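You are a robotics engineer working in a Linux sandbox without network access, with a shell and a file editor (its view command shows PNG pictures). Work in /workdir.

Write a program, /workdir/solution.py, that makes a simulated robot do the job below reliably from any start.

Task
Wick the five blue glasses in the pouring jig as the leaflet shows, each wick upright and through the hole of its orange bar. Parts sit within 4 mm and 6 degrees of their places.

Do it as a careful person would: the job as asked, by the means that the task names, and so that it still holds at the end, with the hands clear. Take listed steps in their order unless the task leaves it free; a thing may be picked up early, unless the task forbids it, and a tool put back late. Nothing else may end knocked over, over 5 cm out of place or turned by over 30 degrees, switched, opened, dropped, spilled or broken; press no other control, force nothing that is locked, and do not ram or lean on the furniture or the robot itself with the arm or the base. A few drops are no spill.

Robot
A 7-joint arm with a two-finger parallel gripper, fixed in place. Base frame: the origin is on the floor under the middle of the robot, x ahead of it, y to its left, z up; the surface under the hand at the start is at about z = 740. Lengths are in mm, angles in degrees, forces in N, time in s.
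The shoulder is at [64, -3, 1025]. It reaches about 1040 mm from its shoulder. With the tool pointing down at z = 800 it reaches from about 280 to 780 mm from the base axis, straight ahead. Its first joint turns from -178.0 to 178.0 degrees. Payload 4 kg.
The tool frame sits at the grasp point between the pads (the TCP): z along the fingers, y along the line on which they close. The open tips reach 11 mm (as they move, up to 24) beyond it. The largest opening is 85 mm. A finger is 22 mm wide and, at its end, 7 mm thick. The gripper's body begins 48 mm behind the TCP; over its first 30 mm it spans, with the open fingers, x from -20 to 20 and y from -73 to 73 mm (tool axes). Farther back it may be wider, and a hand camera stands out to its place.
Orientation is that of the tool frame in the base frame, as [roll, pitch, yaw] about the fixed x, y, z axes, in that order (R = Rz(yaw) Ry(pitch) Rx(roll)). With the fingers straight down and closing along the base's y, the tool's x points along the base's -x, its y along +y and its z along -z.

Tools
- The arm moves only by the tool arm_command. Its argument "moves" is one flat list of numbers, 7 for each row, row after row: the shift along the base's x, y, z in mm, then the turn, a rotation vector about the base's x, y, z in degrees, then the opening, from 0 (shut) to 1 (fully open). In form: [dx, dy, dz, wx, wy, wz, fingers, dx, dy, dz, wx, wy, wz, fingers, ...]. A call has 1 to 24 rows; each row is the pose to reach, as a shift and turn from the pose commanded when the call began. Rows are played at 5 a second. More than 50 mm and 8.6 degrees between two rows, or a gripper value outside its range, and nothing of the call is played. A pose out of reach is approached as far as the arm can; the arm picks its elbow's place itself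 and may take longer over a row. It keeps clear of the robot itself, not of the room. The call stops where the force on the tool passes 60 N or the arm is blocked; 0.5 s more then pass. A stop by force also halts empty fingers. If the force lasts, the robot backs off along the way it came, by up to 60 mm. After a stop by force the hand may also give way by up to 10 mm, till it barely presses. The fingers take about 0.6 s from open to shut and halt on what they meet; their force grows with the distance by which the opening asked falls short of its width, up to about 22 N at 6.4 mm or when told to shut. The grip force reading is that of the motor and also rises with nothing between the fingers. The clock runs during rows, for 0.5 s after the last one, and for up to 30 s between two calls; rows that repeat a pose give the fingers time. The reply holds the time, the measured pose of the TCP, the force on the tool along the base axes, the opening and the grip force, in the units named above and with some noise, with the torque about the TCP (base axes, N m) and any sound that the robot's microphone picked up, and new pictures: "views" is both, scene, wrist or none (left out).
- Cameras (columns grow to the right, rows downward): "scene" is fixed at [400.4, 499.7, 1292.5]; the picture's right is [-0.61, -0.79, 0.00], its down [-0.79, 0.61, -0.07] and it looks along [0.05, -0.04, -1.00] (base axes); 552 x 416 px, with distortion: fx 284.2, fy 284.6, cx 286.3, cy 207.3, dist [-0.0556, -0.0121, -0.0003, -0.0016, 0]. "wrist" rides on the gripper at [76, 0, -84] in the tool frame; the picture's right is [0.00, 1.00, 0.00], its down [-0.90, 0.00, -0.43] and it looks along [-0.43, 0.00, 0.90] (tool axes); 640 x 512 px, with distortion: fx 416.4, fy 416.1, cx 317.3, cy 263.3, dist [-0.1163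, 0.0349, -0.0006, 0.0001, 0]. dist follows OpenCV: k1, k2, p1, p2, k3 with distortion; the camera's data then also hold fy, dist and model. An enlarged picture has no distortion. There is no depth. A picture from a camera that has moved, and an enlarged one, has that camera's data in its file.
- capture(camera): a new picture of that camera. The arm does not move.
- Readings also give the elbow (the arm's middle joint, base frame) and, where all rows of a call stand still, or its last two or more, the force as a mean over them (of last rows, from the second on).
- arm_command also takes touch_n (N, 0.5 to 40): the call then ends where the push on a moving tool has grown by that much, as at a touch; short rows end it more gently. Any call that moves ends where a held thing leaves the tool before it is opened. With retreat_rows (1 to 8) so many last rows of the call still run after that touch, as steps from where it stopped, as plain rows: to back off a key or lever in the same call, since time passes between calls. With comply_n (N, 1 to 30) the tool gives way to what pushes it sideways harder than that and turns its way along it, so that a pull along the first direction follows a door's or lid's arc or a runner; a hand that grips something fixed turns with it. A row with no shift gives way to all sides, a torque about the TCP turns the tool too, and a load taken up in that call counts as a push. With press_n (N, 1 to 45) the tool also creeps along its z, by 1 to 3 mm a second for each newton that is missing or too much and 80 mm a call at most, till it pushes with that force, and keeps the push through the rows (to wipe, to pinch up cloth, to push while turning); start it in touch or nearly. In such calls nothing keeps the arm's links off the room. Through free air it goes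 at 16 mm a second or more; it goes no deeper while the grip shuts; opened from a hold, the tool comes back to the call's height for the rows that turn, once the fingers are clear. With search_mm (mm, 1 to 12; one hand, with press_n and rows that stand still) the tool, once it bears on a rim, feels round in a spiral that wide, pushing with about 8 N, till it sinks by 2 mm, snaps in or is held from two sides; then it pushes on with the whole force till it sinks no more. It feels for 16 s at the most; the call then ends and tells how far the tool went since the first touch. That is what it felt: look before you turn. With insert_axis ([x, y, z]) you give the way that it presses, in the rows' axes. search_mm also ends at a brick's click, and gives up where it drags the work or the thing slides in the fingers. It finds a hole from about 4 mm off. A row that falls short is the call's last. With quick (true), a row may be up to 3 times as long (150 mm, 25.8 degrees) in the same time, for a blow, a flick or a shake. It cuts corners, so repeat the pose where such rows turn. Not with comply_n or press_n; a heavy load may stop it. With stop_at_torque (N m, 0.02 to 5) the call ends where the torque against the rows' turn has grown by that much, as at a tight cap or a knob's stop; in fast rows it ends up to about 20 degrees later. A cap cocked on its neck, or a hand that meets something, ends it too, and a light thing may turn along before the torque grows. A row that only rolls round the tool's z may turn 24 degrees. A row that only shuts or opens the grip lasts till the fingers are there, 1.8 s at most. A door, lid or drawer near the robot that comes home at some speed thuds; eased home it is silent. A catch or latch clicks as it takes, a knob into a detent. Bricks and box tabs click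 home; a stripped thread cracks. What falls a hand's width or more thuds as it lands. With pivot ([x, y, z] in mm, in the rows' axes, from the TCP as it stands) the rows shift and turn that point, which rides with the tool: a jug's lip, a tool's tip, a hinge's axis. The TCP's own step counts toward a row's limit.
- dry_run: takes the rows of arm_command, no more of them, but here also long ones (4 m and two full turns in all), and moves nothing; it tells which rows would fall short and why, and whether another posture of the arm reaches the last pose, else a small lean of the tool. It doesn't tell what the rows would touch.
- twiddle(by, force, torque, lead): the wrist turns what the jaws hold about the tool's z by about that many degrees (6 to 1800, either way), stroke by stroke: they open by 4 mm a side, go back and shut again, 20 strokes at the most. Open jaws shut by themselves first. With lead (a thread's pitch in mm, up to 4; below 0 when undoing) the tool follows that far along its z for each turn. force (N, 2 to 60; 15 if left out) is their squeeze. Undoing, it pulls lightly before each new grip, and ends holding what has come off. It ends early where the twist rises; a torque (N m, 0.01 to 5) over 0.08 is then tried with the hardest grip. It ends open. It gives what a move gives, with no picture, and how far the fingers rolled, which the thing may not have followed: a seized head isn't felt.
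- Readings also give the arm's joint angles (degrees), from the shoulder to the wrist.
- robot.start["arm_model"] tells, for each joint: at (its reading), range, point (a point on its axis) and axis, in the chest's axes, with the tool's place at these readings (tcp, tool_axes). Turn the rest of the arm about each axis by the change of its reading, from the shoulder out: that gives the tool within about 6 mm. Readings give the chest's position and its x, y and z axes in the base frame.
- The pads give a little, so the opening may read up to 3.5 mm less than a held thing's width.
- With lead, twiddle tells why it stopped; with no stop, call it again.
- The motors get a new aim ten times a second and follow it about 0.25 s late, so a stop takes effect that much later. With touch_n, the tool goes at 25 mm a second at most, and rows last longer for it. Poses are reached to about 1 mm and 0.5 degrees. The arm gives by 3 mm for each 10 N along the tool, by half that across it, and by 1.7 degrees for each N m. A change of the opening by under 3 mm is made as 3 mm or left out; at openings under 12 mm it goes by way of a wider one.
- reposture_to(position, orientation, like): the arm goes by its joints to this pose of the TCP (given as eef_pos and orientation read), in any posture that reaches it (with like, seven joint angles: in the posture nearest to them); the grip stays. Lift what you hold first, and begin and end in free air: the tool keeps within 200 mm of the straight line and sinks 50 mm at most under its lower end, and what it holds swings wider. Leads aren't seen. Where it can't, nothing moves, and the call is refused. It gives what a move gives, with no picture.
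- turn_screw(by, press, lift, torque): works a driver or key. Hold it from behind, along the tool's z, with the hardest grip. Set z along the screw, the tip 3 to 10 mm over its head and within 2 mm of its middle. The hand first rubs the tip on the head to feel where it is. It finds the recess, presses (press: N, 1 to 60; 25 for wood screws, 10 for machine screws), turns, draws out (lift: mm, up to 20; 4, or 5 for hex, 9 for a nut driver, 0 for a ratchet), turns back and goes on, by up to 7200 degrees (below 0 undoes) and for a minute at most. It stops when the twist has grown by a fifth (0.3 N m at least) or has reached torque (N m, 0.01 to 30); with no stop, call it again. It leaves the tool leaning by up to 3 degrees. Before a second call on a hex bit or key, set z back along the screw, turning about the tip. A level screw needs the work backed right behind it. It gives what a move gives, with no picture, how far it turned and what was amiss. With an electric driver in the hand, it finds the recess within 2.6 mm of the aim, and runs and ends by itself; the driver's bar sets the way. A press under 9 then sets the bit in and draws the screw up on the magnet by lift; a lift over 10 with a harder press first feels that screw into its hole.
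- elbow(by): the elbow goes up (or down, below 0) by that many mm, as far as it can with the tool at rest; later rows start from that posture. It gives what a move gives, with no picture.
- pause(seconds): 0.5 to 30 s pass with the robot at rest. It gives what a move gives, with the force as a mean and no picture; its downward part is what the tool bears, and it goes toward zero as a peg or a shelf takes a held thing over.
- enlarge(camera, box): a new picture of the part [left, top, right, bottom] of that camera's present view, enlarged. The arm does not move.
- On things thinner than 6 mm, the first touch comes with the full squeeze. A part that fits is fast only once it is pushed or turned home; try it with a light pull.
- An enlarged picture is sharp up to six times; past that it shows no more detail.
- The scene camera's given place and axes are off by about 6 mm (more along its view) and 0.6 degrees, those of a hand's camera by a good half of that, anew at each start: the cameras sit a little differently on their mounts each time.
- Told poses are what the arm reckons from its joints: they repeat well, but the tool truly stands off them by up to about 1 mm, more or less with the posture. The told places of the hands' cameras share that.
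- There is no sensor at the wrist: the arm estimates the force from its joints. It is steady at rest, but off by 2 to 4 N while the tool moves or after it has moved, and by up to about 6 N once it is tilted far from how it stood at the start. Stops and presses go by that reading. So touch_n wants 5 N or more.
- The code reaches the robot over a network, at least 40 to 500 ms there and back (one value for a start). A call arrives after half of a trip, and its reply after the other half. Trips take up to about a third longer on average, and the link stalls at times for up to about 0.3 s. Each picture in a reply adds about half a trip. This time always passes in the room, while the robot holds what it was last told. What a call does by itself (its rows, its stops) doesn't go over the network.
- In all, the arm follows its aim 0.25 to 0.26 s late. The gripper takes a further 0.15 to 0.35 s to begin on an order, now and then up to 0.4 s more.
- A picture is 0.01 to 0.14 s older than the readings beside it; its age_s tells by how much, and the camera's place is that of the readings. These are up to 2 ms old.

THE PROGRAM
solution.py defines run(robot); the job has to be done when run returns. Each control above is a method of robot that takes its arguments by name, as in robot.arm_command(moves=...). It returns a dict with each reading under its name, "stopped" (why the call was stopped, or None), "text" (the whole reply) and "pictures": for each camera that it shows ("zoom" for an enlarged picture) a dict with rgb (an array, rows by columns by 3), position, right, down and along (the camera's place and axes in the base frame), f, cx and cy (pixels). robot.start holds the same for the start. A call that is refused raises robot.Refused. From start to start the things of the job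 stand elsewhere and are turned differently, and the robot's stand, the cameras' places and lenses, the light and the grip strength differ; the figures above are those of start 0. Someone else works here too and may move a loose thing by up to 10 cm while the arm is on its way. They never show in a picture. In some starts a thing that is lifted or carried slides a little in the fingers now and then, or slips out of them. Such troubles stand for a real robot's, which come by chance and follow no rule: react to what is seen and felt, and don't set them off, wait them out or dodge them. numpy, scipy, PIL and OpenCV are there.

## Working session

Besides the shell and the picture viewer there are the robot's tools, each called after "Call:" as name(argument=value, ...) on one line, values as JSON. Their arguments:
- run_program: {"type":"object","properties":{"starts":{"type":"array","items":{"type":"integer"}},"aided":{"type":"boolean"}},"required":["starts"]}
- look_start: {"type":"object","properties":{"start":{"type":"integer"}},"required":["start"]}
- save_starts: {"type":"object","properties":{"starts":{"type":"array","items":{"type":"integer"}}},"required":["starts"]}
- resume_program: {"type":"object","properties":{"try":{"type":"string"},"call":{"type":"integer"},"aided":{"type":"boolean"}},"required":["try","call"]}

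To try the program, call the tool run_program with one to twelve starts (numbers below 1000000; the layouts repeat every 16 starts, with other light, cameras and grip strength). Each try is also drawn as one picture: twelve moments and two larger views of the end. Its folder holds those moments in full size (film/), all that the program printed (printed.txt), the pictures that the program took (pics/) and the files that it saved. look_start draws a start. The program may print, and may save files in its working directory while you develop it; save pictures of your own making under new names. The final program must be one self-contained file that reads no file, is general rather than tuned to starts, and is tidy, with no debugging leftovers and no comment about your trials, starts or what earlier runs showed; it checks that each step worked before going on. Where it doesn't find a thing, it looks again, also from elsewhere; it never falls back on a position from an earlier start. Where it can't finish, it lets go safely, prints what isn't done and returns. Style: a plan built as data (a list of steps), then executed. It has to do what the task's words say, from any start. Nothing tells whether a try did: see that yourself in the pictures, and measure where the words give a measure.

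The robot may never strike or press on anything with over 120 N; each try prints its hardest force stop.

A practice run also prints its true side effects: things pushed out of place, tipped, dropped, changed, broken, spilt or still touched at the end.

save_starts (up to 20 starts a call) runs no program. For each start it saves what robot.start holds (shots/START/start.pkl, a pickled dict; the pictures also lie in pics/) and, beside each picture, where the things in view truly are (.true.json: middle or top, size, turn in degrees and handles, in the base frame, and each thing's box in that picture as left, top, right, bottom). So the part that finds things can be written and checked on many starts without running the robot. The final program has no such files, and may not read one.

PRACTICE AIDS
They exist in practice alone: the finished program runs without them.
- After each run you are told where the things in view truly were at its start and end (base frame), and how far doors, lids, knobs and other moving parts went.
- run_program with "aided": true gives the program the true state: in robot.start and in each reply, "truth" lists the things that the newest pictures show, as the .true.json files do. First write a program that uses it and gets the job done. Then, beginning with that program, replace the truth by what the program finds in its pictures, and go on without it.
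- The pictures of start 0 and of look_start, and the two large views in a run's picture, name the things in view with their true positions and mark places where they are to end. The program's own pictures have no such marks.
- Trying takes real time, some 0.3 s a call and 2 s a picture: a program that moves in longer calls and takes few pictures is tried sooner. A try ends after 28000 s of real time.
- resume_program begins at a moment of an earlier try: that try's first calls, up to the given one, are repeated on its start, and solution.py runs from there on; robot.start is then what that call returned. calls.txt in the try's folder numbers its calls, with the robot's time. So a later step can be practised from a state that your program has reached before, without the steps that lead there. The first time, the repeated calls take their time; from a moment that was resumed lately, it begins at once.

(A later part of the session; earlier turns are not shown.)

```bash
cd /workdir && ls && wc -l src/*.py && cat build.sh && cat src/10_head.py src/20_view.py
```

```text
base.py
build.sh
cal.pkl
cam.py
dev.py
devtail.py
exp1.py
exp2.py
exp3.py
exp4.py
exp5.py
fit0.py
lay.py
pics
runs
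shots
solution.py
src
start0
t1.py
t10.py
t11.py
t12.py
t13.py
t14.py
t15.py
t16.py
t17.py
t18.py
t2.py
t3.py
t4.py
t5.py
t6.py
t7.py
t8.py
t9.py
vis.py
  132 src/10_head.py
  256 src/20_view.py
   84 src/30_jig.py
  145 src/40_parts.py
  169 src/60_arm.py
  202 src/70_bench.py
  251 src/80_job.py
   39 src/90_run.py
 1278 total
#!/bin/bash
cd /workdir
if [ "$1" = final ]; then cat src/*.py | grep -v '^ *note(' > solution.py; else cat src/*.py devtail.py > solution.py; fi
python -c "import ast;ast.parse(open('/workdir/solution.py').read())" && wc -l solution.py
"""Wick five glasses: glasses into the jig, wicks into the glasses, bars over the wicks.

Lengths are in mm and angles in degrees, in the robot's base frame unless noted.
"""
import itertools
from dataclasses import dataclass
from typing import Callable

import cv2
import numpy as np
from scipy.ndimage import gaussian_filter1d, map_coordinates, maximum_filter
from scipy.optimize import least_squares
from scipy.spatial.transform import Rotation

# The parts.
COUNT = 5
TABLE_Z = 740.0
JIG_SIZE = np.array([380.0, 75.0, 20.0])
SEAT_PITCH, SEAT_RADIUS, SEAT_FLOOR = 75.0, 23.3, 6.2
RACK_SIZE = np.array([210.0, 34.0, 9.5])
RACK_PITCH, RACK_FLOOR = 42.0, 4.0
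GLASS_HEIGHT, GLASS_RADIUS, GLASS_FOOT, GLASS_FLOOR = 60.0, 26.0, 18.0, 7.0
WICK_LENGTH, ROD_RADIUS, DISC_RADIUS = 100.0, 1.5, 10.0
BAR_SIZE = np.array([76.0, 24.0, 15.0])
BAR_PLATE, BAR_FOOT, HOLE_RADIUS = 9.0, 9.0, 2.2
LEAFLET_WIDTH, LEAFLET_LENGTH, LEAFLET_DEPTH, LEAFLET_LEAN = 420.0, 297.0, 145.0, 15.0

# The robot.
UPPER_ARM, FOREARM, HAND_LENGTH = 420.9, 314.4, 309.5
SHOULDER = np.array([60.0, 0.0, 1025.0])
OPEN = 85.0
CAMERA_AT = np.array([76.7, 0.0, -84.2])
CAMERA_LOOKS = np.array([-0.43, 0.0, 0.903])
FINGERS_DOWN = np.diag([1.0, -1.0, -1.0])
UP = np.array([0.0, 0.0, 1.0])


class Trouble(Exception):
    """A step did not go as planned; it may be tried again."""


# ---------------------------------------------------------------- geometry

def turn(axes, angles):
    return Rotation.from_euler(axes, angles, degrees=True).as_matrix()


def turn_by(vector):
    return Rotation.from_rotvec(vector, degrees=True).as_matrix()


def wrap(angle, period=360.0):
    return (angle + period / 2) % period - period / 2


def unit(vector):
    return vector / np.linalg.norm(vector, axis=-1, keepdims=True)


def bearing(vector):
    return float(np.degrees(np.arctan2(vector[1], vector[0])))


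def level(angle):
    """The horizontal unit vector with this bearing."""
    return turn("z", angle)[:, 0]


def at_height(point, z):
    return np.array([point[0], point[1], z], float)


def apart(a, b):
    """Horizontal distance."""
    return float(np.hypot(a[0] - b[0], a[1] - b[1]))


def ramp(values, low, high):
    return np.clip((values - low) / (high - low), 0, 1)


def circle(count):
    """Radial and tangent unit vectors round the z axis."""
    a = np.linspace(0, 2 * np.pi, count, endpoint=False)
    return np.stack([np.cos(a), np.sin(a), 0 * a], 1), np.stack([-np.sin(a), np.cos(a), 0 * a], 1)


@dataclass(eq=False)
class Pose:
    """A rigid frame: origin p and axes R."""
    p: np.ndarray
    R: np.ndarray

    @staticmethod
    def flat(point, yaw):
        return Pose(np.array(point, float), turn("z", yaw))

    @staticmethod
    def hand(point, head, lean=0.0, roll=0.0):
        """Tool pose: the camera's side points along `head`, and the fingers lean that way."""
        return Pose(np.array(point, float), turn("ZYX", [head, -lean, roll]) @ FINGERS_DOWN)

    def __matmul__(self, other):
        return Pose(self.p + self.R @ other.p, self.R @ other.R)

    def inverse(self):
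        return Pose(-self.p @ self.R, self.R.T)

    def outer(self, points):
        return np.asarray(points, float) @ self.R.T + self.p

    def inner(self, points):
        return (np.asarray(points, float) - self.p) @ self.R

    def shifted(self, by):
        return Pose(self.p + by, self.R)

    def nudged(self, x):
        """Shifted by x[:3] and turned by x[3:], both in its own axes."""
        return self @ Pose(np.asarray(x[:3], float), turn_by(x[3:6]))

    def hand_angles(self):
        """Head, lean and roll of a tool pose."""
        return Rotation.from_matrix(self.R @ FINGERS_DOWN).as_euler("ZYX", degrees=True) * [1, -1, 1]

    @property
    def yaw(self):
        return bearing(self.R[:, 0])

    @property
    def tilt(self):
        return float(np.degrees(np.arccos(np.clip(self.R[2, 2], -1, 1))))


# ---------------------------------------------------------------- pictures

class Mount:
    """How a camera differs from its told data (shift, turn, focal length), and its colour for grey."""

    def __init__(self):
        self.error = np.zeros(7)
        self.grey = None


class View:
    """One picture with its camera model; `screen` is a pose with boxes that block the sight."""

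    def __init__(self, picture, mount, screen=None):
        self.mount, self.screen = mount, screen
        rgb = np.asarray(picture["rgb"], np.float32)
        if mount.grey is None:
            mount.grey = grey_of(rgb)
        self.rgb = rgb / mount.grey.astype(np.float32)
        u, _, vt = np.linalg.svd(np.column_stack([picture["right"], picture["down"], picture["along"]]))
        self.told = Pose(np.array(picture["position"], float), u @ vt)
        self.told_focal = np.array([picture["f"], picture.get("fy", picture["f"])], float)
        self.centre = np.array([picture["cx"], picture["cy"]], float)
        self.dist = np.array(picture.get("dist", np.zeros(5)), float)
        self.size = np.array(rgb.shape[1::-1])
        self.channels = {}

    @property
    def pose(self):
        return self.told.nudged(self.mount.error)

    @property
    def focal(self):
        return self.told_focal * (1 + self.mount.error[6])

    def project(self, points):
        local = self.pose.inner(points)
        depth = np.maximum(local[..., 2], 1e-3)
        x, y = local[..., 0] / depth, local[..., 1] / depth
        k1, k2, p1, p2, k3 = self.dist
        r = np.minimum(x * x + y * y, 2.0)
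        radial = 1 + r * (k1 + r * (k2 + r * k3))
        bent = np.stack([x * radial + 2 * p1 * x * y + p2 * (r + 2 * x * x),
                         y * radial + 2 * p2 * x * y + p1 * (r + 2 * y * y)], -1)
        return np.clip(bent * self.focal + self.centre, -2e4, 2e4)

    def rays(self, pixels):
        bent = (np.asarray(pixels, float) - self.centre) / self.focal
        flat = cv2.undistortPoints(bent.reshape(-1, 1, 2), np.eye(3), self.dist).reshape(bent.shape)
        return np.concatenate([flat, np.ones_like(flat[..., :1])], -1) @ self.pose.R.T

    def on_plane(self, pixels, z):
        rays, eye = self.rays(pixels), self.pose.p
        return eye + rays * ((z - eye[2]) / np.minimum(rays[..., 2], -0.05))[..., None]

    def shows(self, points, margin=0.0):
        pixels = self.project(points)
        return np.all((pixels >= margin) & (pixels <= self.size - 1 - margin), -1)

    def unscreened(self, points):
        if self.screen is None:
            return np.ones(np.shape(points)[:-1], bool)
        frame, boxes = self.screen
        eye = frame.inner(self.pose.p)
        cuts = (boxes - eye[:, None]) / ((frame.inner(points) - eye)[..., None, :, None] + 1e-9)
        enter, leave = cuts.min(-1).max(-1), cuts.max(-1).min(-1)
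        return ~np.any((enter < leave) & (enter < 1) & (leave > 0), -1)

    def scale_at(self, point):
        """Pixels per mm."""
        return self.focal[0] / max(self.pose.inner(point)[2], 1.0)

    def channel(self, name):
        """Brightness on a log scale, or a colour contrast that does not depend on the shading."""
        if name not in self.channels:
            red, green, blue = np.moveaxis(cv2.GaussianBlur(self.rgb, (0, 0), 0.7) + 0.06, -1, 0)
            self.channels[name] = {
                "light": lambda: np.log((red + green + blue) / 3),
                "dark": lambda: -np.log((red + green + blue) / 3),
                "warm": lambda: (red - blue) / (red + blue),
                "cold": lambda: (blue - red) / (red + blue),
                "red": lambda: (red - green) / (red + green),
                "blue": lambda: np.log(blue),
            }[name]().astype(np.float32)
        return self.channels[name]

    def sample(self, name, points):
        """A channel's values where these points appear; NaN outside the picture."""
        pixels = self.project(points)
        return map_coordinates(self.channel(name), [pixels[..., 1], pixels[..., 0]], order=1, cval=np.nan)


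def grey_of(rgb):
    """The colour of the neutral surfaces that fill most of a picture."""
    pixels = cv2.blur(rgb, (5, 5))[::4, ::4].reshape(-1, 3) + 1.0
    pixels = pixels[pixels.sum(1) > 0.8 * np.median(pixels.sum(1))]
    tint = np.log(pixels[:, [0, 2]] / pixels[:, [1]])
    neutral = np.linalg.norm(tint - np.median(tint, 0), axis=1) < 0.08
    return np.median(pixels[neutral] if neutral.sum() > 50 else pixels, 0)


def ground_of(view, z, step, margin=0.0):
    """A level grid of points over all that a view shows at this height within the robot's reach."""
    corners = view.on_plane([[0, 0], [view.size[0], 0], [0, view.size[1]], view.size, view.centre], z)[:, :2]
    low, high = np.clip(corners.min(0), -1100, 1000), np.clip(corners.max(0), -1000, 1100)
    return grid(Pose.flat(at_height((low + high) / 2, z), 0), *((high - low) / 2 + margin), step)


def grid(frame, half_x, half_y, step):
    """Points on a frame's xy plane, rows along its y and columns along its x."""
    nx, ny = int(half_x / step), int(half_y / step)
    x, y = np.meshgrid(np.arange(-nx, nx + 1) * step, np.arange(-ny, ny + 1) * step)
    return frame.outer(np.stack([x, y, 0 * x], -1))


def find_edges(view, channel, points, tangents, normals, reach, least):
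    """Seek, within `reach` mm of each model point, where the channel falls along the normal."""
    pixels = view.project(points)
    along = view.project(points + tangents) - pixels
    scale = view.focal[0] / np.maximum(view.pose.inner(points)[:, 2], 1.0)
    along = unit(along + 1e-9)
    across = np.stack([along[:, 1], -along[:, 0]], 1)
    across *= np.where(np.sum(across * (view.project(points + normals) - pixels), 1) < 0, -1, 1)[:, None]
    span = np.clip(reach * np.median(scale), 2.5, 60)
    steps = np.arange(-span, span + 0.01, 0.5)
    spots = (pixels[:, None, None] + steps[None, :, None, None] * across[:, None, None]
             + np.arange(-2, 3)[None, None, :, None] * along[:, None, None])

    def fall_of(image):
        profile = map_coordinates(image, [spots[..., 1], spots[..., 0]], order=1, cval=np.nan).mean(2)
        return -2 * gaussian_filter1d(profile, 1.5, order=1, axis=1, mode="nearest")

    fall = fall_of(view.channel(channel))
    seen = ~np.isnan(fall).any(1)
    fall, rows = np.nan_to_num(fall), np.arange(len(points))
    coarse = fall.argmax(1)
    found = seen & (fall[rows, coarse] > least) & (coarse > 0) & (coarse < len(steps) - 1)
    # A colour contrast peaks a little on the darker side; the plain colours show where the edge is.
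    change = np.nan_to_num(np.linalg.norm([fall_of(view.rgb[..., k]) for k in range(3)], axis=0))
    peak = np.clip((change * (np.abs(np.arange(len(steps)) - coarse[:, None]) <= 3)).argmax(1), 1, len(steps) - 2)
    before, top, after = (change[rows, peak + k] for k in (-1, 0, 1))
    fine = steps[peak] + 0.25 * (before - after) / np.minimum(before - 2 * top + after, -1e-9)
    offset = np.where((top >= before) & (top >= after), fine, steps[coarse])
    return pixels + np.where(found, offset, 0)[:, None] * across, across / scale[:, None], found, seen


def fit_edges(views, outline, pose, spread, reaches, about=None, mount_spread=None):
    """Move a model until its outline lies on the edges in the views.

    `outline(view, pose)` lists groups (channel, points, tangents, normals, least contrast) in the
    model's frame. `spread` is how far the pose may be shifted and turned, in its own frame or in
    the frame `about`. With `mount_spread` the camera's mount is fitted too, with the open fingers
    as a second model. Returns the pose and the share of the outline in sight that lies on an edge.
    """
    mount, about = views[0].mount, about or pose
    local, calibrating = about.inverse() @ pose, mount_spread is not None
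    spread = np.r_[spread, mount_spread if calibrating else []]
    x = np.r_[np.zeros(6), mount.error if calibrating else []]

    def misses(x):
        if calibrating:
            mount.error = x[6:].copy()
        moved = about.nudged(x) @ local
        return np.concatenate([np.sum((view.project((fixed or moved).outer(points)) - targets) * across, 1)
                               for view, fixed, points, targets, across in matches])

    def residuals(x):
        miss = misses(x) / max(0.3, reach / 5)
        return np.r_[np.sign(miss) * np.sqrt(np.log1p(miss * miss)), x / spread]

    for reach in reaches:
        moved, matches, visible, total = about.nudged(x) @ local, [], 0, 0
        for view in views:
            groups = [(None, group) for group in outline(view, moved)]
            groups += [(view.screen[0], group) for group in FINGER_OUTLINE] if calibrating else []
            for fixed, (channel, points, tangents, normals, least) in groups:
                frame = fixed or moved
                targets, across, found, seen = find_edges(
                    view, channel, frame.outer(points), tangents @ frame.R.T, normals @ frame.R.T, reach, least)
                if fixed is None:
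                    seen &= view.unscreened(frame.outer(points))
                matches.append((view, fixed, points[found & seen], targets[found & seen], across[found & seen]))
                visible, total = visible + seen.sum(), total + len(seen)
        if sum(len(match[2]) for match in matches) < 12:
            return moved, 0.0
        x = least_squares(residuals, x, x_scale=spread, max_nfev=12).x
    return about.nudged(x) @ local, float(np.sum(np.abs(misses(x)) < 0.9) / max(visible, 0.6 * total / len(views)))


def seek_outline(view, outline, poses, radius, step=1.0):
    """Slide the model level, in each of the poses, to where its outline has the most contrast."""
    best, shifts = (-1.0, poses[0]), int(radius / step)
    eye, centre = view.pose.p, poses[0].outer(outline(view, poses[0])[0][1]).mean(0)
    half = shifts + int(70 / step)
    ground = grid(Pose.flat(centre, 0), (half + 0.5) * step, (half + 0.5) * step, step)
    channel, _, _, _, least = outline(view, poses[0])[0]
    image = np.where(view.unscreened(ground), view.sample(channel, ground), np.nan)
    side = max(step, 1.2 / view.scale_at(centre), 0.8)
    for pose in poses:
        _, points, _, normals, _ = outline(view, pose)[0]
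        cells = []
        for sign in (-1, 1):
            rays = pose.outer(points + sign * side * normals) - eye
            flat = eye + rays * ((centre[2] - eye[2]) / rays[:, 2:])
            cells.append(np.clip(np.rint((flat - centre)[:, 1::-1] / step).astype(int) + half - shifts,
                                 0, 2 * (half - shifts)))
        score = np.zeros((2 * shifts + 1,) * 2, np.float32)
        for (r0, c0), (r1, c1) in zip(*cells):
            fall = image[r0:r0 + len(score), c0:c0 + len(score)] - image[r1:r1 + len(score), c1:c1 + len(score)]
            score += np.nan_to_num(np.clip(fall / (5 * least), -1, 1)) / len(points)
        row, column = np.unravel_index(score.argmax(), score.shape)
        if score[row, column] > best[0]:
            best = (float(score[row, column]), pose.shifted(step * np.array([column - shifts, row - shifts, 0.0])))
    return best[1], best[0]


def block_edges(size, spacing):
    """Points on a block's edges and the normals of the two faces that meet there.

    The block's frame sits in the middle of its bottom face.
    """
    edges, axes = [], np.eye(3)
    for along in range(3):
        first, second = np.delete(np.arange(3), along)
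        half = size[along] / 2 - 2.0
        run = np.linspace(-half, half, max(2, int(2 * half / spacing)))
        for one, other in itertools.product((-1, 1), repeat=2):
            middle = (one * axes[first] + other * axes[second] + UP) * size / 2
            edges += [(middle + step * axes[along], one * axes[first], other * axes[second]) for step in run]
    return np.array(edges)


def silhouette(view, pose, edges):
    """Points, tangents and outward normals of the edges that bound the model in this view."""
    sight = unit(pose.inner(view.pose.p) - edges[:, 0])
    facing = np.sum(edges[:, 1:] * sight[:, None], 2) > 0
    edges, sight = edges[facing[:, 0] != facing[:, 1]], sight[facing[:, 0] != facing[:, 1]]
    tangents = np.cross(edges[:, 1], edges[:, 2])
    normals = unit(np.cross(tangents, sight))
    return edges[:, 0], tangents, normals * np.sign(np.sum(normals * (edges[:, 1] + edges[:, 2]), 1))[:, None]


def finger_outline():
    """Edges of the open fingers' rounded tips that stand out against the table, in the tool frame."""
    x, y, z = np.eye(3)
    rows = []
    for side in (-1, 1):
        rows += [([-11.0, side * OPEN / 2, depth], z, -side * y) for depth in np.linspace(-12, 5, 12)]
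        rows += [([across, side * OPEN / 2, 11.0], x, -side * y) for across in np.linspace(-6, 6, 10)]
        rows += [([9.5, side * (OPEN / 2 + out), 11.0], y, x) for out in np.linspace(1.5, 5.5, 8)]
    return [("dark", *map(np.array, zip(*rows)), 0.03)]


FINGER_OUTLINE = finger_outline()
```

```bash
cd /workdir && cat src/30_jig.py src/40_parts.py
```

```text
# ---------------------------------------------------------------- the jig, the rack and the leaflet

def seek_block(view, likeness, z, size, step, border):
    """The flat pose at which a block of this size best matches `likeness(points)`, and its score."""
    points = ground_of(view, z, step, size[0] / 2)
    image = np.nan_to_num(likeness(points)).astype(np.float32)
    local = grid(Pose.flat([0, 0, 0], 0), *[size[0] / 2 + 2 * border] * 2, step)
    best = (-1.0, None)
    for yaw in np.arange(0, 180, 2.0):
        beyond = np.abs(local @ turn("z", yaw))[..., :2] - size[:2] / 2
        inside, rim = beyond.max(-1) < 0, (beyond.max(-1) > step) & (beyond.max(-1) < step + border)
        ends = rim & (beyond[..., 0] > 0)
        kernel = inside / inside.sum() - 0.8 * (rim & ~ends) / (rim & ~ends).sum() - 0.2 * ends / ends.sum()
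        score = cv2.filter2D(image, -1, kernel.astype(np.float32), borderType=cv2.BORDER_CONSTANT)
        spot = np.unravel_index(score.argmax(), score.shape)
        if score[spot] > best[0]:
            best = (float(score[spot]), Pose.flat(at_height(points[spot], z - size[2]), yaw))
    return best[1], best[0]


def seek_jig(view):
    """The long dark-brown block, with its y axis pointing away from the robot."""
    def brown(points):
        return (ramp(view.sample("warm", points), 0.05, 0.12) * ramp(view.sample("red", points), 0.04, 0.09)
                * ramp(-view.sample("light", points), 0.05, 0.25))

    pose, score = seek_block(view, brown, TABLE_Z + JIG_SIZE[2], JIG_SIZE, 5.0, 15.0)
    if pose.R[:, 1] @ (pose.p - SHOULDER) < 0:
        pose = Pose.flat(pose.p, pose.yaw + 180)
    return pose, score


def seek_rack(view):
    """The narrow block of light wood that holds the wicks."""
    def wooden(points):
        return (ramp(view.sample("warm", points), 0.08, 0.16) * ramp(-view.sample("red", points), -0.22, -0.16)
                * ramp(view.sample("light", points), -0.7, -0.5))

    return seek_block(view, wooden, TABLE_Z + RACK_SIZE[2], RACK_SIZE, 3.0, 9.0)


def jig_outline(view, pose):
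    return [("warm", *silhouette(view, pose, block_edges(JIG_SIZE, 4.0)), 0.012)]


def rack_outline(view, pose):
    return [("warm", *silhouette(view, pose, block_edges(RACK_SIZE, 3.0)), 0.012)]


def leaflet_face(across, up):
    """Points on the leaflet, whose frame sits in the middle of its front bottom edge."""
    across, up = np.broadcast_arrays(across, up)
    return np.stack([across, 0 * up, up], -1) @ turn("x", -LEAFLET_LEAN).T


def seek_leaflet(views, jig):
    """Where, behind the jig, pale paper borders on darker ground: first its foot, then its sides."""
    def best_of(poses, inside, outside, **contrasts):
        points = np.array([pose.outer([outside, inside]) for pose in poses])
        steps = [np.min([np.diff(view.sample(name, points), axis=1)[:, 0] / full
                         for name, full in contrasts.items()], 0) for view in views]
        steps = np.clip(np.concatenate(steps, 1), -0.3, 1)
        scores = np.nansum(steps, 1) / np.maximum(np.isfinite(steps).sum(1), len(inside))
        return poses[scores.argmax()], float(scores.max())

    run, rise = np.linspace(-0.42, 0.42, 40) * LEAFLET_WIDTH, np.repeat(np.linspace(8, 110, 15), 2)
    side, half = np.tile([-1, 1], 15), LEAFLET_WIDTH / 2
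    pose, foot = best_of([jig @ Pose.flat([0, back, 0], yaw) for back in np.arange(45, 220, 2.0)
                          for yaw in np.arange(-30, 30.1, 0.75)],
                         leaflet_face(run, 3.5), leaflet_face(run, 0) - [0, 4, 0], light=0.06, red=0.012)
    pose, sides = best_of([pose @ Pose.flat([shift, 0, 0], 0) for shift in np.arange(-160, 161, 1.5)],
                          leaflet_face(side * (half - 3.5), rise), leaflet_face(side * (half + 3.5), rise), light=0.1)
    return pose, min(foot, sides)


def behind_leaflet(view, leaflet, points):
    """Whether the leaflet stands between the camera and the points."""
    face = leaflet @ Pose(np.zeros(3), turn("x", -LEAFLET_LEAN))
    eye, ends = face.inner(view.pose.p), face.inner(points)
    share = eye[1] / (eye[1] - ends[..., 1] + 1e-9)
    cut = eye + share[..., None] * (ends - eye)
    return (share > 0) & (share < 1) & (np.abs(cut[..., 0]) < LEAFLET_WIDTH / 2) & (cut[..., 2] < LEAFLET_LENGTH)


# ---------------------------------------------------------------- the parts

def bar_edges():
    """A block with a gap between its two feet."""
    edges = block_edges(BAR_SIZE, 2.0)
    x, z = np.abs(edges[:, 0, 0]), edges[:, 0, 2]
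    feet = BAR_SIZE[0] / 2 - BAR_FOOT
    edges[(z == 0) & (x < feet - 3), 0, 2] = BAR_SIZE[2] - BAR_PLATE
    return edges[(z > 0) | (x > feet + 3)]


BAR_EDGES = bar_edges()


def bar_outline(view, pose):
    groups = [("warm", *silhouette(view, pose, BAR_EDGES), 0.03)]
    if view.scale_at(pose.p) > 2 and pose.tilt < 30:
        radial, tangents = circle(16)
        far_wall = radial @ pose.inner(view.pose.p) < 0
        rim = radial * HOLE_RADIUS + np.outer(BAR_SIZE[2] - 1.5 * far_wall, UP)
        groups.append(("warm", rim, tangents, -radial, 0.02))
    return groups


def rim_curve(count=96):
    """Points and tangents along a glass's rim: eight petals, one of them on the x axis."""
    def curve(angle):
        dip = 1 - np.abs(np.cos(4 * angle)) ** 0.65
        radius = GLASS_RADIUS - 0.3 - 4.7 * dip
        return np.stack([radius * np.cos(angle), radius * np.sin(angle), GLASS_HEIGHT - 1 - 3.7 * dip], 1)

    angle = (np.arange(count) + 0.5) * 2 * np.pi / count
    return curve(angle), unit(curve(angle + 0.01) - curve(angle - 0.01))


RIM_POINTS, RIM_TANGENTS = rim_curve()


def glass_outline(view, pose):
    normals = unit(np.cross(RIM_TANGENTS, pose.inner(view.pose.p) - RIM_POINTS))
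    return [("cold", RIM_POINTS + 0.95 * normals, RIM_TANGENTS, normals, 0.008)]


def wick_outline(view, pose):
    """The edge of the wick's metal foot."""
    radial, tangents = circle(40)
    return [("blue", radial * DISC_RADIUS + UP, tangents, radial, 0.03)]


def block_cloud(size, spacing):
    """Points on the top and the sides of a block."""
    half = np.asarray(size, float) / 2
    points = np.stack(np.meshgrid(*[np.linspace(-h, h, int(2 * h / spacing) + 2) for h in half]), -1).reshape(-1, 3)
    return points[np.any(np.abs(points[:, :2]) == half[:2], 1) | (points[:, 2] == half[2])] + half[2] * UP


def round_cloud(*rings):
    """Points on rings round the z axis, each given by its radius and height."""
    return np.concatenate([circle(int(radius) + 1)[0] * radius + z * UP for radius, z in rings])


@dataclass(eq=False)
class Kind:
    """A kind of part. Its frame sits in the middle of its underside."""
    name: str
    size: np.ndarray
    cloud: np.ndarray
    outline: Callable
    colour: Callable
    symmetry: float
    seated_z: float
    seated_yaw: float


GLASS = Kind("glass", np.array([2 * GLASS_RADIUS, 2 * GLASS_RADIUS, GLASS_HEIGHT]),
             round_cloud(*zip(np.linspace(GLASS_FOOT, GLASS_RADIUS, 7), np.linspace(0, GLASS_HEIGHT, 7))),
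             glass_outline, lambda view, points: ramp(view.sample("cold", points), 0.03, 0.09),
             45.0, SEAT_FLOOR, 0.0)
WICK = Kind("wick", np.array([2 * DISC_RADIUS, 2 * DISC_RADIUS, WICK_LENGTH]),
            round_cloud((DISC_RADIUS, 1), *[(ROD_RADIUS, z) for z in np.linspace(5, WICK_LENGTH, 16)]),
            wick_outline, None,
            0.0, SEAT_FLOOR + GLASS_FLOOR, 0.0)
BAR = Kind("bar", BAR_SIZE, block_cloud(BAR_SIZE, 7.0),
           bar_outline, lambda view, points: (ramp(view.sample("warm", points), 0.2, 0.35)
                                              * ramp(view.sample("red", points), 0.14, 0.2)
                                              * ramp(view.sample("light", points), -0.55, -0.35)),
           180.0, SEAT_FLOOR + GLASS_HEIGHT + BAR_PLATE - BAR_SIZE[2], 90.0)


@dataclass(eq=False)
class Part:
    kind: Kind
    pose: Pose

    @property
    def cloud(self):
        return self.pose.outer(self.kind.cloud)

    @property
    def middle(self):
        return self.pose.outer(self.kind.size[2] / 2 * UP)


STANDING = [6, 6, 0.01, 0.01, 0.01, 5]


def locate(kind, view, near, radius):
    """The upright pose, within `radius` of `near` and at its height, that fits best, and how well."""
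    yaws = np.arange(0, max(kind.symmetry, 1), 5.0)
    pose, _ = seek_outline(view, kind.outline, [Pose.flat(near, yaw) for yaw in yaws], radius)
    return fit_edges([view], kind.outline, pose, STANDING, [2.5, 1.2])


def patches(kind, view):
    """Rough places on the table where a view shows a patch of this kind's colour."""
    ground = ground_of(view, TABLE_Z + 0.75 * kind.size[2], 4.0)
    colour = cv2.GaussianBlur(np.nan_to_num(kind.colour(view, ground)).astype(np.float32), (0, 0), 3.0)
    return ground[(colour == maximum_filter(colour, 9)) & (colour > 0.3)]


def locate_held(kind, view, tool, held):
    """The part's pose in the tool frame, allowing for a slide since it was at `held`, and the fit."""
    def refined(pose):
        spread = [3, 1, 4, 1.5, 5, 5 if kind is GLASS else 1.5]
        pose, share = fit_edges([view], kind.outline, pose, spread, [2.0, 1.2, 0.8], about=tool)
        return tool.inverse() @ pose, share

    fits = [refined(tool @ held)]
    yaws = np.arange(-20, 21, 5.0) if kind is GLASS else [0.0]
    for sink, swing in itertools.product((0, 5, 11), (0, 6, -6, 13, -13)):
        if max(share for _, share in fits) > 0.85:
            break
        slid = (tool.nudged([0, 0, 0, 0, swing, 0]) @ held).shifted(-sink * UP)
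        fits.append(refined(seek_outline(view, kind.outline, [slid @ Pose.flat([0, 0, 0], yaw) for yaw in yaws], 4.0)[0]))
    return max(fits, key=lambda fit: fit[1])


def rod_outline(view, pose):
    """The two sides of a wick's upper end."""
    axis = np.outer(np.linspace(WICK_LENGTH - 30, WICK_LENGTH - 3, 14), UP)
    side = unit(np.cross(UP, pose.inner(view.pose.p)))
    normals = np.repeat([side, -side], len(axis), 0)
    return [("blue", np.r_[axis, axis] + ROD_RADIUS * normals, np.tile(UP, (len(normals), 1)), normals, 0.02)]
```

```bash
cd /workdir && cat src/60_arm.py src/70_bench.py
```

```text
# ---------------------------------------------------------------- the arm

def joints_for(pose):
    """Joint angles that reach a tool pose with the elbow up, or None."""
    wrist = pose.p - HAND_LENGTH * pose.R[:, 2] - SHOULDER
    span = np.linalg.norm(wrist)
    if not UPPER_ARM - FOREARM < span < UPPER_ARM + FOREARM:
        return None
    swing = np.arctan2(wrist[1], wrist[0])
    elbow = np.arccos((span ** 2 - UPPER_ARM ** 2 - FOREARM ** 2) / (2 * UPPER_ARM * FOREARM))
    pitch = np.arccos(wrist[2] / span) - np.arccos((UPPER_ARM ** 2 + span ** 2 - FOREARM ** 2) / (2 * UPPER_ARM * span))
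    rest = turn("ZY", np.degrees([swing, pitch + elbow])).T @ pose.R
    return np.degrees([swing, pitch, 0.0, elbow, -np.arctan2(rest[1, 2], rest[0, 2]),
                       np.arccos(np.clip(rest[2, 2], -1, 1)), np.arctan2(rest[2, 1], rest[2, 0])])


def ease(pose):
    """Degrees left before the arm is stretched, folded, at a joint's end or with its wrist straight."""
    q = joints_for(pose)
    if q is None:
        return -90.0
    return min(q[3] - 16, 138 - q[3], q[5] - 16, 112 - q[5], 100 - abs(q[4]), 168 - abs(q[6]))


def unwound_angles(pose):
    """Hand angles, with the head counted so that the last joint never has to pass its end."""
    angles, q = pose.hand_angles(), joints_for(pose)
    middle = bearing(pose.p - SHOULDER) if q is None else q[0] + q[6]
    angles[0] = middle + wrap(angles[0] - middle)
    return angles


def between(start, goal, step, swing, gentle=False):
    """Tool poses from start (left out) to goal, at most `step` mm and `swing` degrees apart."""
    first, last = unwound_angles(start), unwound_angles(goal)
    length = max(np.linalg.norm(goal.p - start.p) / step, np.linalg.norm(last - first) / swing)
    strides = np.ones(max(1, int(np.ceil(length + (1.0 if gentle else 0.0)))))
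    if gentle and len(strides) > 2:
        strides[[0, -1]] = 0.5
    return [Pose.hand(start.p + share * (goal.p - start.p), *(first + share * (last - first)))
            for share in np.cumsum(strides) / strides.sum()]


def tip_reach(opening):
    """How far the fingertips stand beyond the TCP."""
    return np.sqrt(57.15 ** 2 - (opening / 2 - 5.8) ** 2) - 32.8


def hand_boxes(opening):
    """The hand as boxes in the tool frame: rows of x, y and z bounds."""
    tip, pad = tip_reach(opening), opening / 2
    finger = [(-11, 11, pad, pad + 7, tip - 7, tip), (-11, 11, pad, pad + 14, tip - 42, tip - 6),
              (-19, 19, pad, pad + 30, tip - 66, tip - 42)]
    links = 58 + 0.18 * opening
    body = [(-20, 20, -links, links, -105, -48), (-38, 38, -43, 43, -150, -78), (-56, -30, -20, 20, -130, -75),
            (30, 99, -23, 23, -120, -76), (30, 80, -47, 47, -190, -125), (-45, 45, -45, 45, -360, -140)]
    mirrored = [(x0, x1, -y1, -y0, z0, z1) for x0, x1, y0, y1, z0, z1 in finger]
    return np.array(finger + mirrored + body, float).reshape(-1, 3, 2)


def box_corners(boxes):
    picks = np.array(list(itertools.product((0, 1), repeat=3)))
    return boxes[:, np.arange(3), picks].reshape(-1, 3)


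def gap_to_boxes(points, boxes, far=60.0):
    """Distance from the nearest point to the boxes, up to `far`; below zero inside one."""
    near = points[np.all((points > boxes[..., 0].min(0) - far) & (points < boxes[..., 1].max(0) + far), 1)]
    if not len(near):
        return far
    beyond = np.abs(near[:, None] - boxes.mean(2)) - (boxes[..., 1] - boxes[..., 0]) / 2
    gaps = np.sqrt((np.maximum(beyond, 0) ** 2).sum(2)) + np.minimum(beyond.max(2), 0)
    return min(far, float(gaps.min()))


class Arm:
    """Moves the tool and takes pictures, and keeps track of the pose that was last commanded."""

    def __init__(self, robot):
        self.robot = robot
        self.mount = Mount()
        self.reading = robot.start
        self.aim = self.pose
        self.opening = min(OPEN, robot.start["width"])

    @property
    def pose(self):
        return Pose(np.array(self.reading["eef_pos"], float), turn("xyz", self.reading["orientation"]))

    @property
    def width(self):
        return self.reading["width"]

    def play(self, poses, **options):
        """Run through the poses; returns why the arm stopped early, or None."""
        for first in range(0, len(poses), 20):
            part, rows = poses[first:first + 20], []
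            for pose in part:
                twist = Rotation.from_matrix(pose.R @ self.aim.R.T).as_rotvec(degrees=True)
                rows += [*(pose.p - self.aim.p), *twist, self.opening / OPEN]
            self.reading = self.robot.arm_command(moves=[float(value) for value in rows], **options)
            short = [f"{key}: {text}" for key, text in self.reading.items() if key.startswith("out of reach")]
            stopped = self.reading["stopped"] or (short[0] if short else None)
            self.aim = self.pose if stopped or np.linalg.norm(self.pose.p - part[-1].p) > 2.5 else part[-1]
            if stopped:
                return stopped
        return None

    def go(self, *goals, step=40.0, settle=3):
        """Move through free air."""
        poses, start = [], self.aim
        for goal in goals:
            poses += between(start, goal, step, 8.0, gentle=True) + [goal]
            start = goal
        stopped = self.play(poses + poses[-1:] * settle)
        if stopped:
            raise Trouble(stopped)

    def rise(self, by):
        """Straight up, as far as the arm's reach allows."""
        goals = (self.aim.shifted(height * UP) for height in np.arange(by, 0, -10.0))
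        self.go(next((goal for goal in goals if ease(goal) > 0), self.aim), step=15.0)

    def lower(self, goal, step, near=2.0):
        """Down to the goal, or until the tool meets something; returns by how much it stayed above.

        The force reading wavers on the move, so a touch that is not `near` the goal is felt for twice.
        """
        while True:
            before = self.pose.p[2]
            stopped = self.play(between(self.aim, goal, step, 2.0), touch_n=6.0)
            if stopped and "force on the tool" not in stopped:
                raise Trouble(stopped)
            above = self.pose.p[2] - goal.p[2]
            if not stopped or above < near or before - self.pose.p[2] < 1.5:
                return above
            step = min(step, 2.5)

    def grip(self, opening, rows=5):
        self.opening = float(np.clip(opening, 0, OPEN))
        self.play([self.aim] * rows)

    def view_of(self, picture):
        """The camera's place is taken from the tool's, so that the two share their errors."""
        picture = {**picture, "position": self.pose.outer(CAMERA_AT)}
        return View(picture, self.mount, (self.pose, hand_boxes(self.width)[:7]))

    def look(self):
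        return self.view_of(self.robot.capture(camera="wrist")["pictures"]["wrist"])

    def look_at(self, view, points, most=5.0):
        """An enlarged picture of these points, which `view`, taken from here, should show."""
        pixels = np.clip(view.project(points), 0, view.size)
        low, high = pixels.min(0), pixels.max(0)
        size = view.size * np.clip(np.max((high - low) / view.size), 1 / most, 1)
        corner = np.clip((low + high - size) / 2, 0, view.size - size)
        box = [int(value) for value in (*corner, *(corner + size))]
        return self.view_of(self.robot.enlarge(camera="wrist", box=box)["pictures"]["zoom"])


def camera_aimed(target, distance, head, lean):
    """The tool pose from which the hand's camera looks at a target, or the nearest within easy reach."""
    pose = Pose.hand(target, head, lean)
    pose = pose.shifted(-pose.R @ (CAMERA_AT + distance * CAMERA_LOOKS))
    outward = level(bearing(pose.p - SHOULDER))
    tries = (pose.shifted(by * outward) for by in sorted(range(-400, 200, 10), key=abs))
    return next((near for near in tries if ease(near) >= 8), pose)


# ---------------------------------------------------------------- planning

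HOVER = 70.0
LEANS = (0, 10, -10, 20, -20, 30, -30, 40, -40, 50)


@dataclass(eq=False)
class Grasp:
    """A part's pose in the tool frame, its width between the pads and the opening that clears it."""
    held: Pose
    width: float
    opening: float
    penalty: float = 0.0
    fits_jig: bool = True

    def tool(self, pose):
        return pose @ self.held.inverse()


def bar_grasps(lean):
    """By its ends, as it must go into the jig, or by its sides; off its middle where room is short."""
    sine, cosine = np.sin(np.radians(lean)), np.cos(np.radians(lean))
    for heads, width, offsets in (((90, 270), BAR_SIZE[0], (0, 4, -4, 8, -8)),
                                  ((0, 180), BAR_SIZE[1], (0, 10, -10, 20, -20))):
        tip = tip_reach(width)
        for head, offset in itertools.product(heads, offsets):
            tcp = (2.5 + tip * cosine + 11 * abs(sine)) * UP + (offset - (tip - 8) * sine) * level(head)
            yield Grasp(Pose.hand(tcp, head, lean).inverse(), width, min(width + 10, OPEN),
                        3 * abs(offset) / max(offsets), fits_jig=width == BAR_SIZE[0])


def glass_grasps(lean):
    for head in range(0, 360, 15):
        yield Grasp(Pose.hand((GLASS_HEIGHT - 8) * UP, head, lean).inverse(), 2 * GLASS_RADIUS - 1, 66.0)


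def wick_grasps(lean):
    """Near its top. Leaning forward, the shut fingers hide the wick's foot from the camera."""
    for head in range(0, 360, 15):
        yield Grasp(Pose.hand((WICK_LENGTH - 14) * UP, head, lean).inverse(), 2 * ROD_RADIUS, 22.0, 4.0 * (lean > 10))


def grasps(kind):
    """The ways to hold a part that stands upright."""
    for lean in LEANS:
        for grasp in {GLASS: glass_grasps, WICK: wick_grasps, BAR: bar_grasps}[kind](lean):
            grasp.penalty += abs(lean) / 12 + 0.5 * (lean < 0)
            yield grasp


def alike(kind, pose):
    """The poses that look the same as this one."""
    return [pose @ Pose.flat([0, 0, 0], yaw) for yaw in np.arange(0, 360, kind.symmetry or 15)]


def fixture_cloud(size):
    """A block with the tabs by which it is screwed down."""
    return np.r_[block_cloud(size, 6.0), block_cloud([size[0] + 46, 22, 6], 8.0)]


def leaflet_cloud():
    across, up = np.meshgrid(np.linspace(-0.5, 0.5, 43) * LEAFLET_WIDTH, np.linspace(0, LEAFLET_LENGTH, 31))
    base = block_cloud([LEAFLET_WIDTH, LEAFLET_DEPTH, 4], 12.0) + [0, LEAFLET_DEPTH / 2, 0]
    return np.r_[leaflet_face(across, up).reshape(-1, 3), base]


class Bench:
    """What is known to stand on the table, and where that leaves room for the hand."""

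    def __init__(self, jig, leaflet):
        self.jig, self.leaflet, self.rack = jig, leaflet, None
        self.loose, self.seated = [], {}
        self.span = np.array([-0.5, 0.5]) * JIG_SIZE[0]

    def place_of(self, kind, seat):
        """Where a part belongs."""
        return self.jig @ Pose.flat([(seat - (COUNT - 1) / 2) * SEAT_PITCH, 0, kind.seated_z], kind.seated_yaw)

    def pockets(self):
        """Where the wicks stand in their rack."""
        return [self.rack.outer([(k - (COUNT - 1) / 2) * RACK_PITCH, 0, RACK_FLOOR]) for k in range(COUNT)]

    def parts(self, kind):
        return [part for part in self.loose + list(self.seated.values()) if part.kind is kind]

    def add(self, part):
        self.loose.append(part)
        along = self.jig.inner(part.pose.p)[0]
        self.span = np.array([min(self.span[0], along - 55), max(self.span[1], along + 55)])

    def cloud(self, without=None):
        clouds = [self.jig.outer(fixture_cloud(JIG_SIZE)), self.leaflet.outer(leaflet_cloud())]
        if self.rack is not None:
            clouds.append(self.rack.outer(fixture_cloud(RACK_SIZE)))
        return np.concatenate(clouds + [part.cloud for part in self.loose + list(self.seated.values())
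                                        if part is not without])

    def strain(self, tool, opening, cloud):
        """How awkward it is to come straight down to a tool pose; infinite if it cannot be done."""
        room = min(ease(tool), ease(tool.shifted(HOVER * UP)))
        boxes = hand_boxes(opening)
        corners = tool.outer(box_corners(boxes))
        if room < 3 or corners[:, 2].min() < TABLE_Z + 1.5:
            return np.inf
        near = cloud[np.hypot(*(cloud - tool.p)[:, :2].T) < 260]
        gap = min(gap_to_boxes(tool.shifted(rise * UP).inner(near), boxes, 25.0) for rise in np.linspace(0, HOVER, 6))
        if gap < 3:
            return np.inf
        # Nothing is known about what stands beyond the outermost parts, so the hand keeps near them.
        along, back = self.jig.inner(corners)[:, :2].T
        beyond = max(self.span[0] - along.min(), along.max() - self.span[1], back.max() - LEAFLET_DEPTH - 60, 0)
        return 25 / room + 30 / gap + beyond / 10

    def best_placing(self, kind, grasp, place, cloud, known=None):
        """The cost and the part's pose for the easiest way to put a held part down at a place."""
        known, options = {} if known is None else known, []
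        for pose in alike(kind, place):
            tool = grasp.tool(pose)
            key = (*np.rint(tool.p), *np.rint(tool.R[:, 0] * 100), *np.rint(tool.R[:, 2] * 100))
            if key not in known:
                known[key] = self.strain(tool, grasp.opening, cloud)
            options.append((known[key], pose))
        return min(options, key=lambda option: option[0])

    def best_grasp(self, parts, place, hand):
        """The easiest part to fetch and how; one that cannot go straight to its place comes last."""
        best, known, everything = (np.inf, None, None), {}, self.cloud()
        for part in parts:
            cloud, far = self.cloud(without=part), apart(part.pose.p, SHOULDER) / 100
            for grasp in grasps(part.kind):
                tool = grasp.tool(part.pose)
                cost = far + grasp.penalty + abs(unwound_angles(tool)[0] - unwound_angles(hand)[0]) / 150
                if cost < best[0]:
                    cost += self.strain(tool, grasp.opening, cloud)
                if cost < best[0]:
                    around = cloud if apart(part.pose.p, place.p) < 100 else everything
                    placing = self.best_placing(part.kind, grasp, place, around, known if around is everything else None)
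                    cost += min(placing[0] if grasp.fits_jig else np.inf, 12.0)
                    if cost < best[0]:
                        best = (cost, part, grasp)
        return best[1], best[2]

    def free_spot(self, kind, grasp):
        """A pose on the table, just in front of the jig, with plenty of room round it."""
        cloud, best = self.cloud(), (np.inf, None)
        spots = [self.jig.outer([along, back, 0]) for along in range(-210, 211, 30) for back in (-100, -130)]
        for spot in sorted(spots, key=lambda spot: -min(np.hypot(*(cloud - spot)[:, :2].T).min(), 75))[:6]:
            room = np.hypot(*(cloud - spot)[:, :2].T).min() - kind.size[0] / 2
            for yaw in range(0, 180, 30) if room > 5 else ():
                cost, pose = self.best_placing(kind, grasp, Pose.flat(spot, self.jig.yaw + yaw), cloud)
                if cost + 100 / room < best[0]:
                    best = (cost + 100 / room, pose)
        return best[1]

    def route(self, start, goal, opening, load=None):
        """The corners of a low path on which the hand and its load, a part in the tool frame, stay clear."""
        cloud, boxes = self.cloud(), hand_boxes(opening)

        def gap(tool):
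            near = cloud[np.hypot(*(cloud - tool.p)[:, :2].T) < 320]
            gaps = [gap_to_boxes(tool.inner(near), boxes, 25.0)]
            if load is not None:
                bounds = np.stack([load.kind.cloud.min(0), load.kind.cloud.max(0)], 1)[None]
                gaps.append(gap_to_boxes((tool @ load.pose).inner(near), bounds, 25.0))
            return min(gaps)

        def clear(pose):
            margin = min(20, *(least + 0.3 * apart(pose.p, end.p) for least, end in ends))
            return ease(pose) > -3 and gap(pose) > margin

        ends = [(min(gap(end) - 2, 8), end) for end in (start, goal)]
        for way in sorted(self.ways(start, goal), key=lambda way: way_cost([start] + way)):
            if all(clear(pose) for one, other in zip([start] + way, way) for pose in between(one, other, 12.0, 6.0)):
                return way
        raise Trouble("found no clear path")

    def ways(self, start, goal):
        """Paths to try: at several heights, straight or by way of a lane in front of the jig."""
        first, last = unwound_angles(start), unwound_angles(goal)
        for rise in (0, 20, 40, 60, 80, 105, 135, 170, 230):
            z = min(start.p[2], goal.p[2]) + rise
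            up = [Pose(at_height(start.p, z), start.R)] if z > start.p[2] + 3 else []
            down = [Pose(at_height(goal.p, z), goal.R), goal] if z > goal.p[2] + 3 else [goal]
            yield up + down
            for lane, leaning, shares in itertools.product((-50, -90, -140), (1, 0), ([0.5], [0], [1], [0, 1])):
                vias = []
                for share in shares:
                    along, back, _ = self.jig.inner(start.p + share * (goal.p - start.p))
                    height = max(z, start.p[2] + share * (goal.p[2] - start.p[2]))
                    vias.append(Pose.hand(at_height(self.jig.outer([along, min(back, lane), 0]), height),
                                          *((first + share * (last - first)) * [1, leaning, leaning])))
                yield up + vias + down


def way_cost(corners):
    """Short and low paths with few corners are best."""
    points = np.array([corner.p for corner in corners])
    tilts = np.array([corner.hand_angles()[1] for corner in corners])
    return (np.linalg.norm(np.diff(points, axis=0), axis=1).sum() + 2 * points[:, 2].max()
            + 15 * len(corners) + np.abs(np.diff(tilts)).sum())
```

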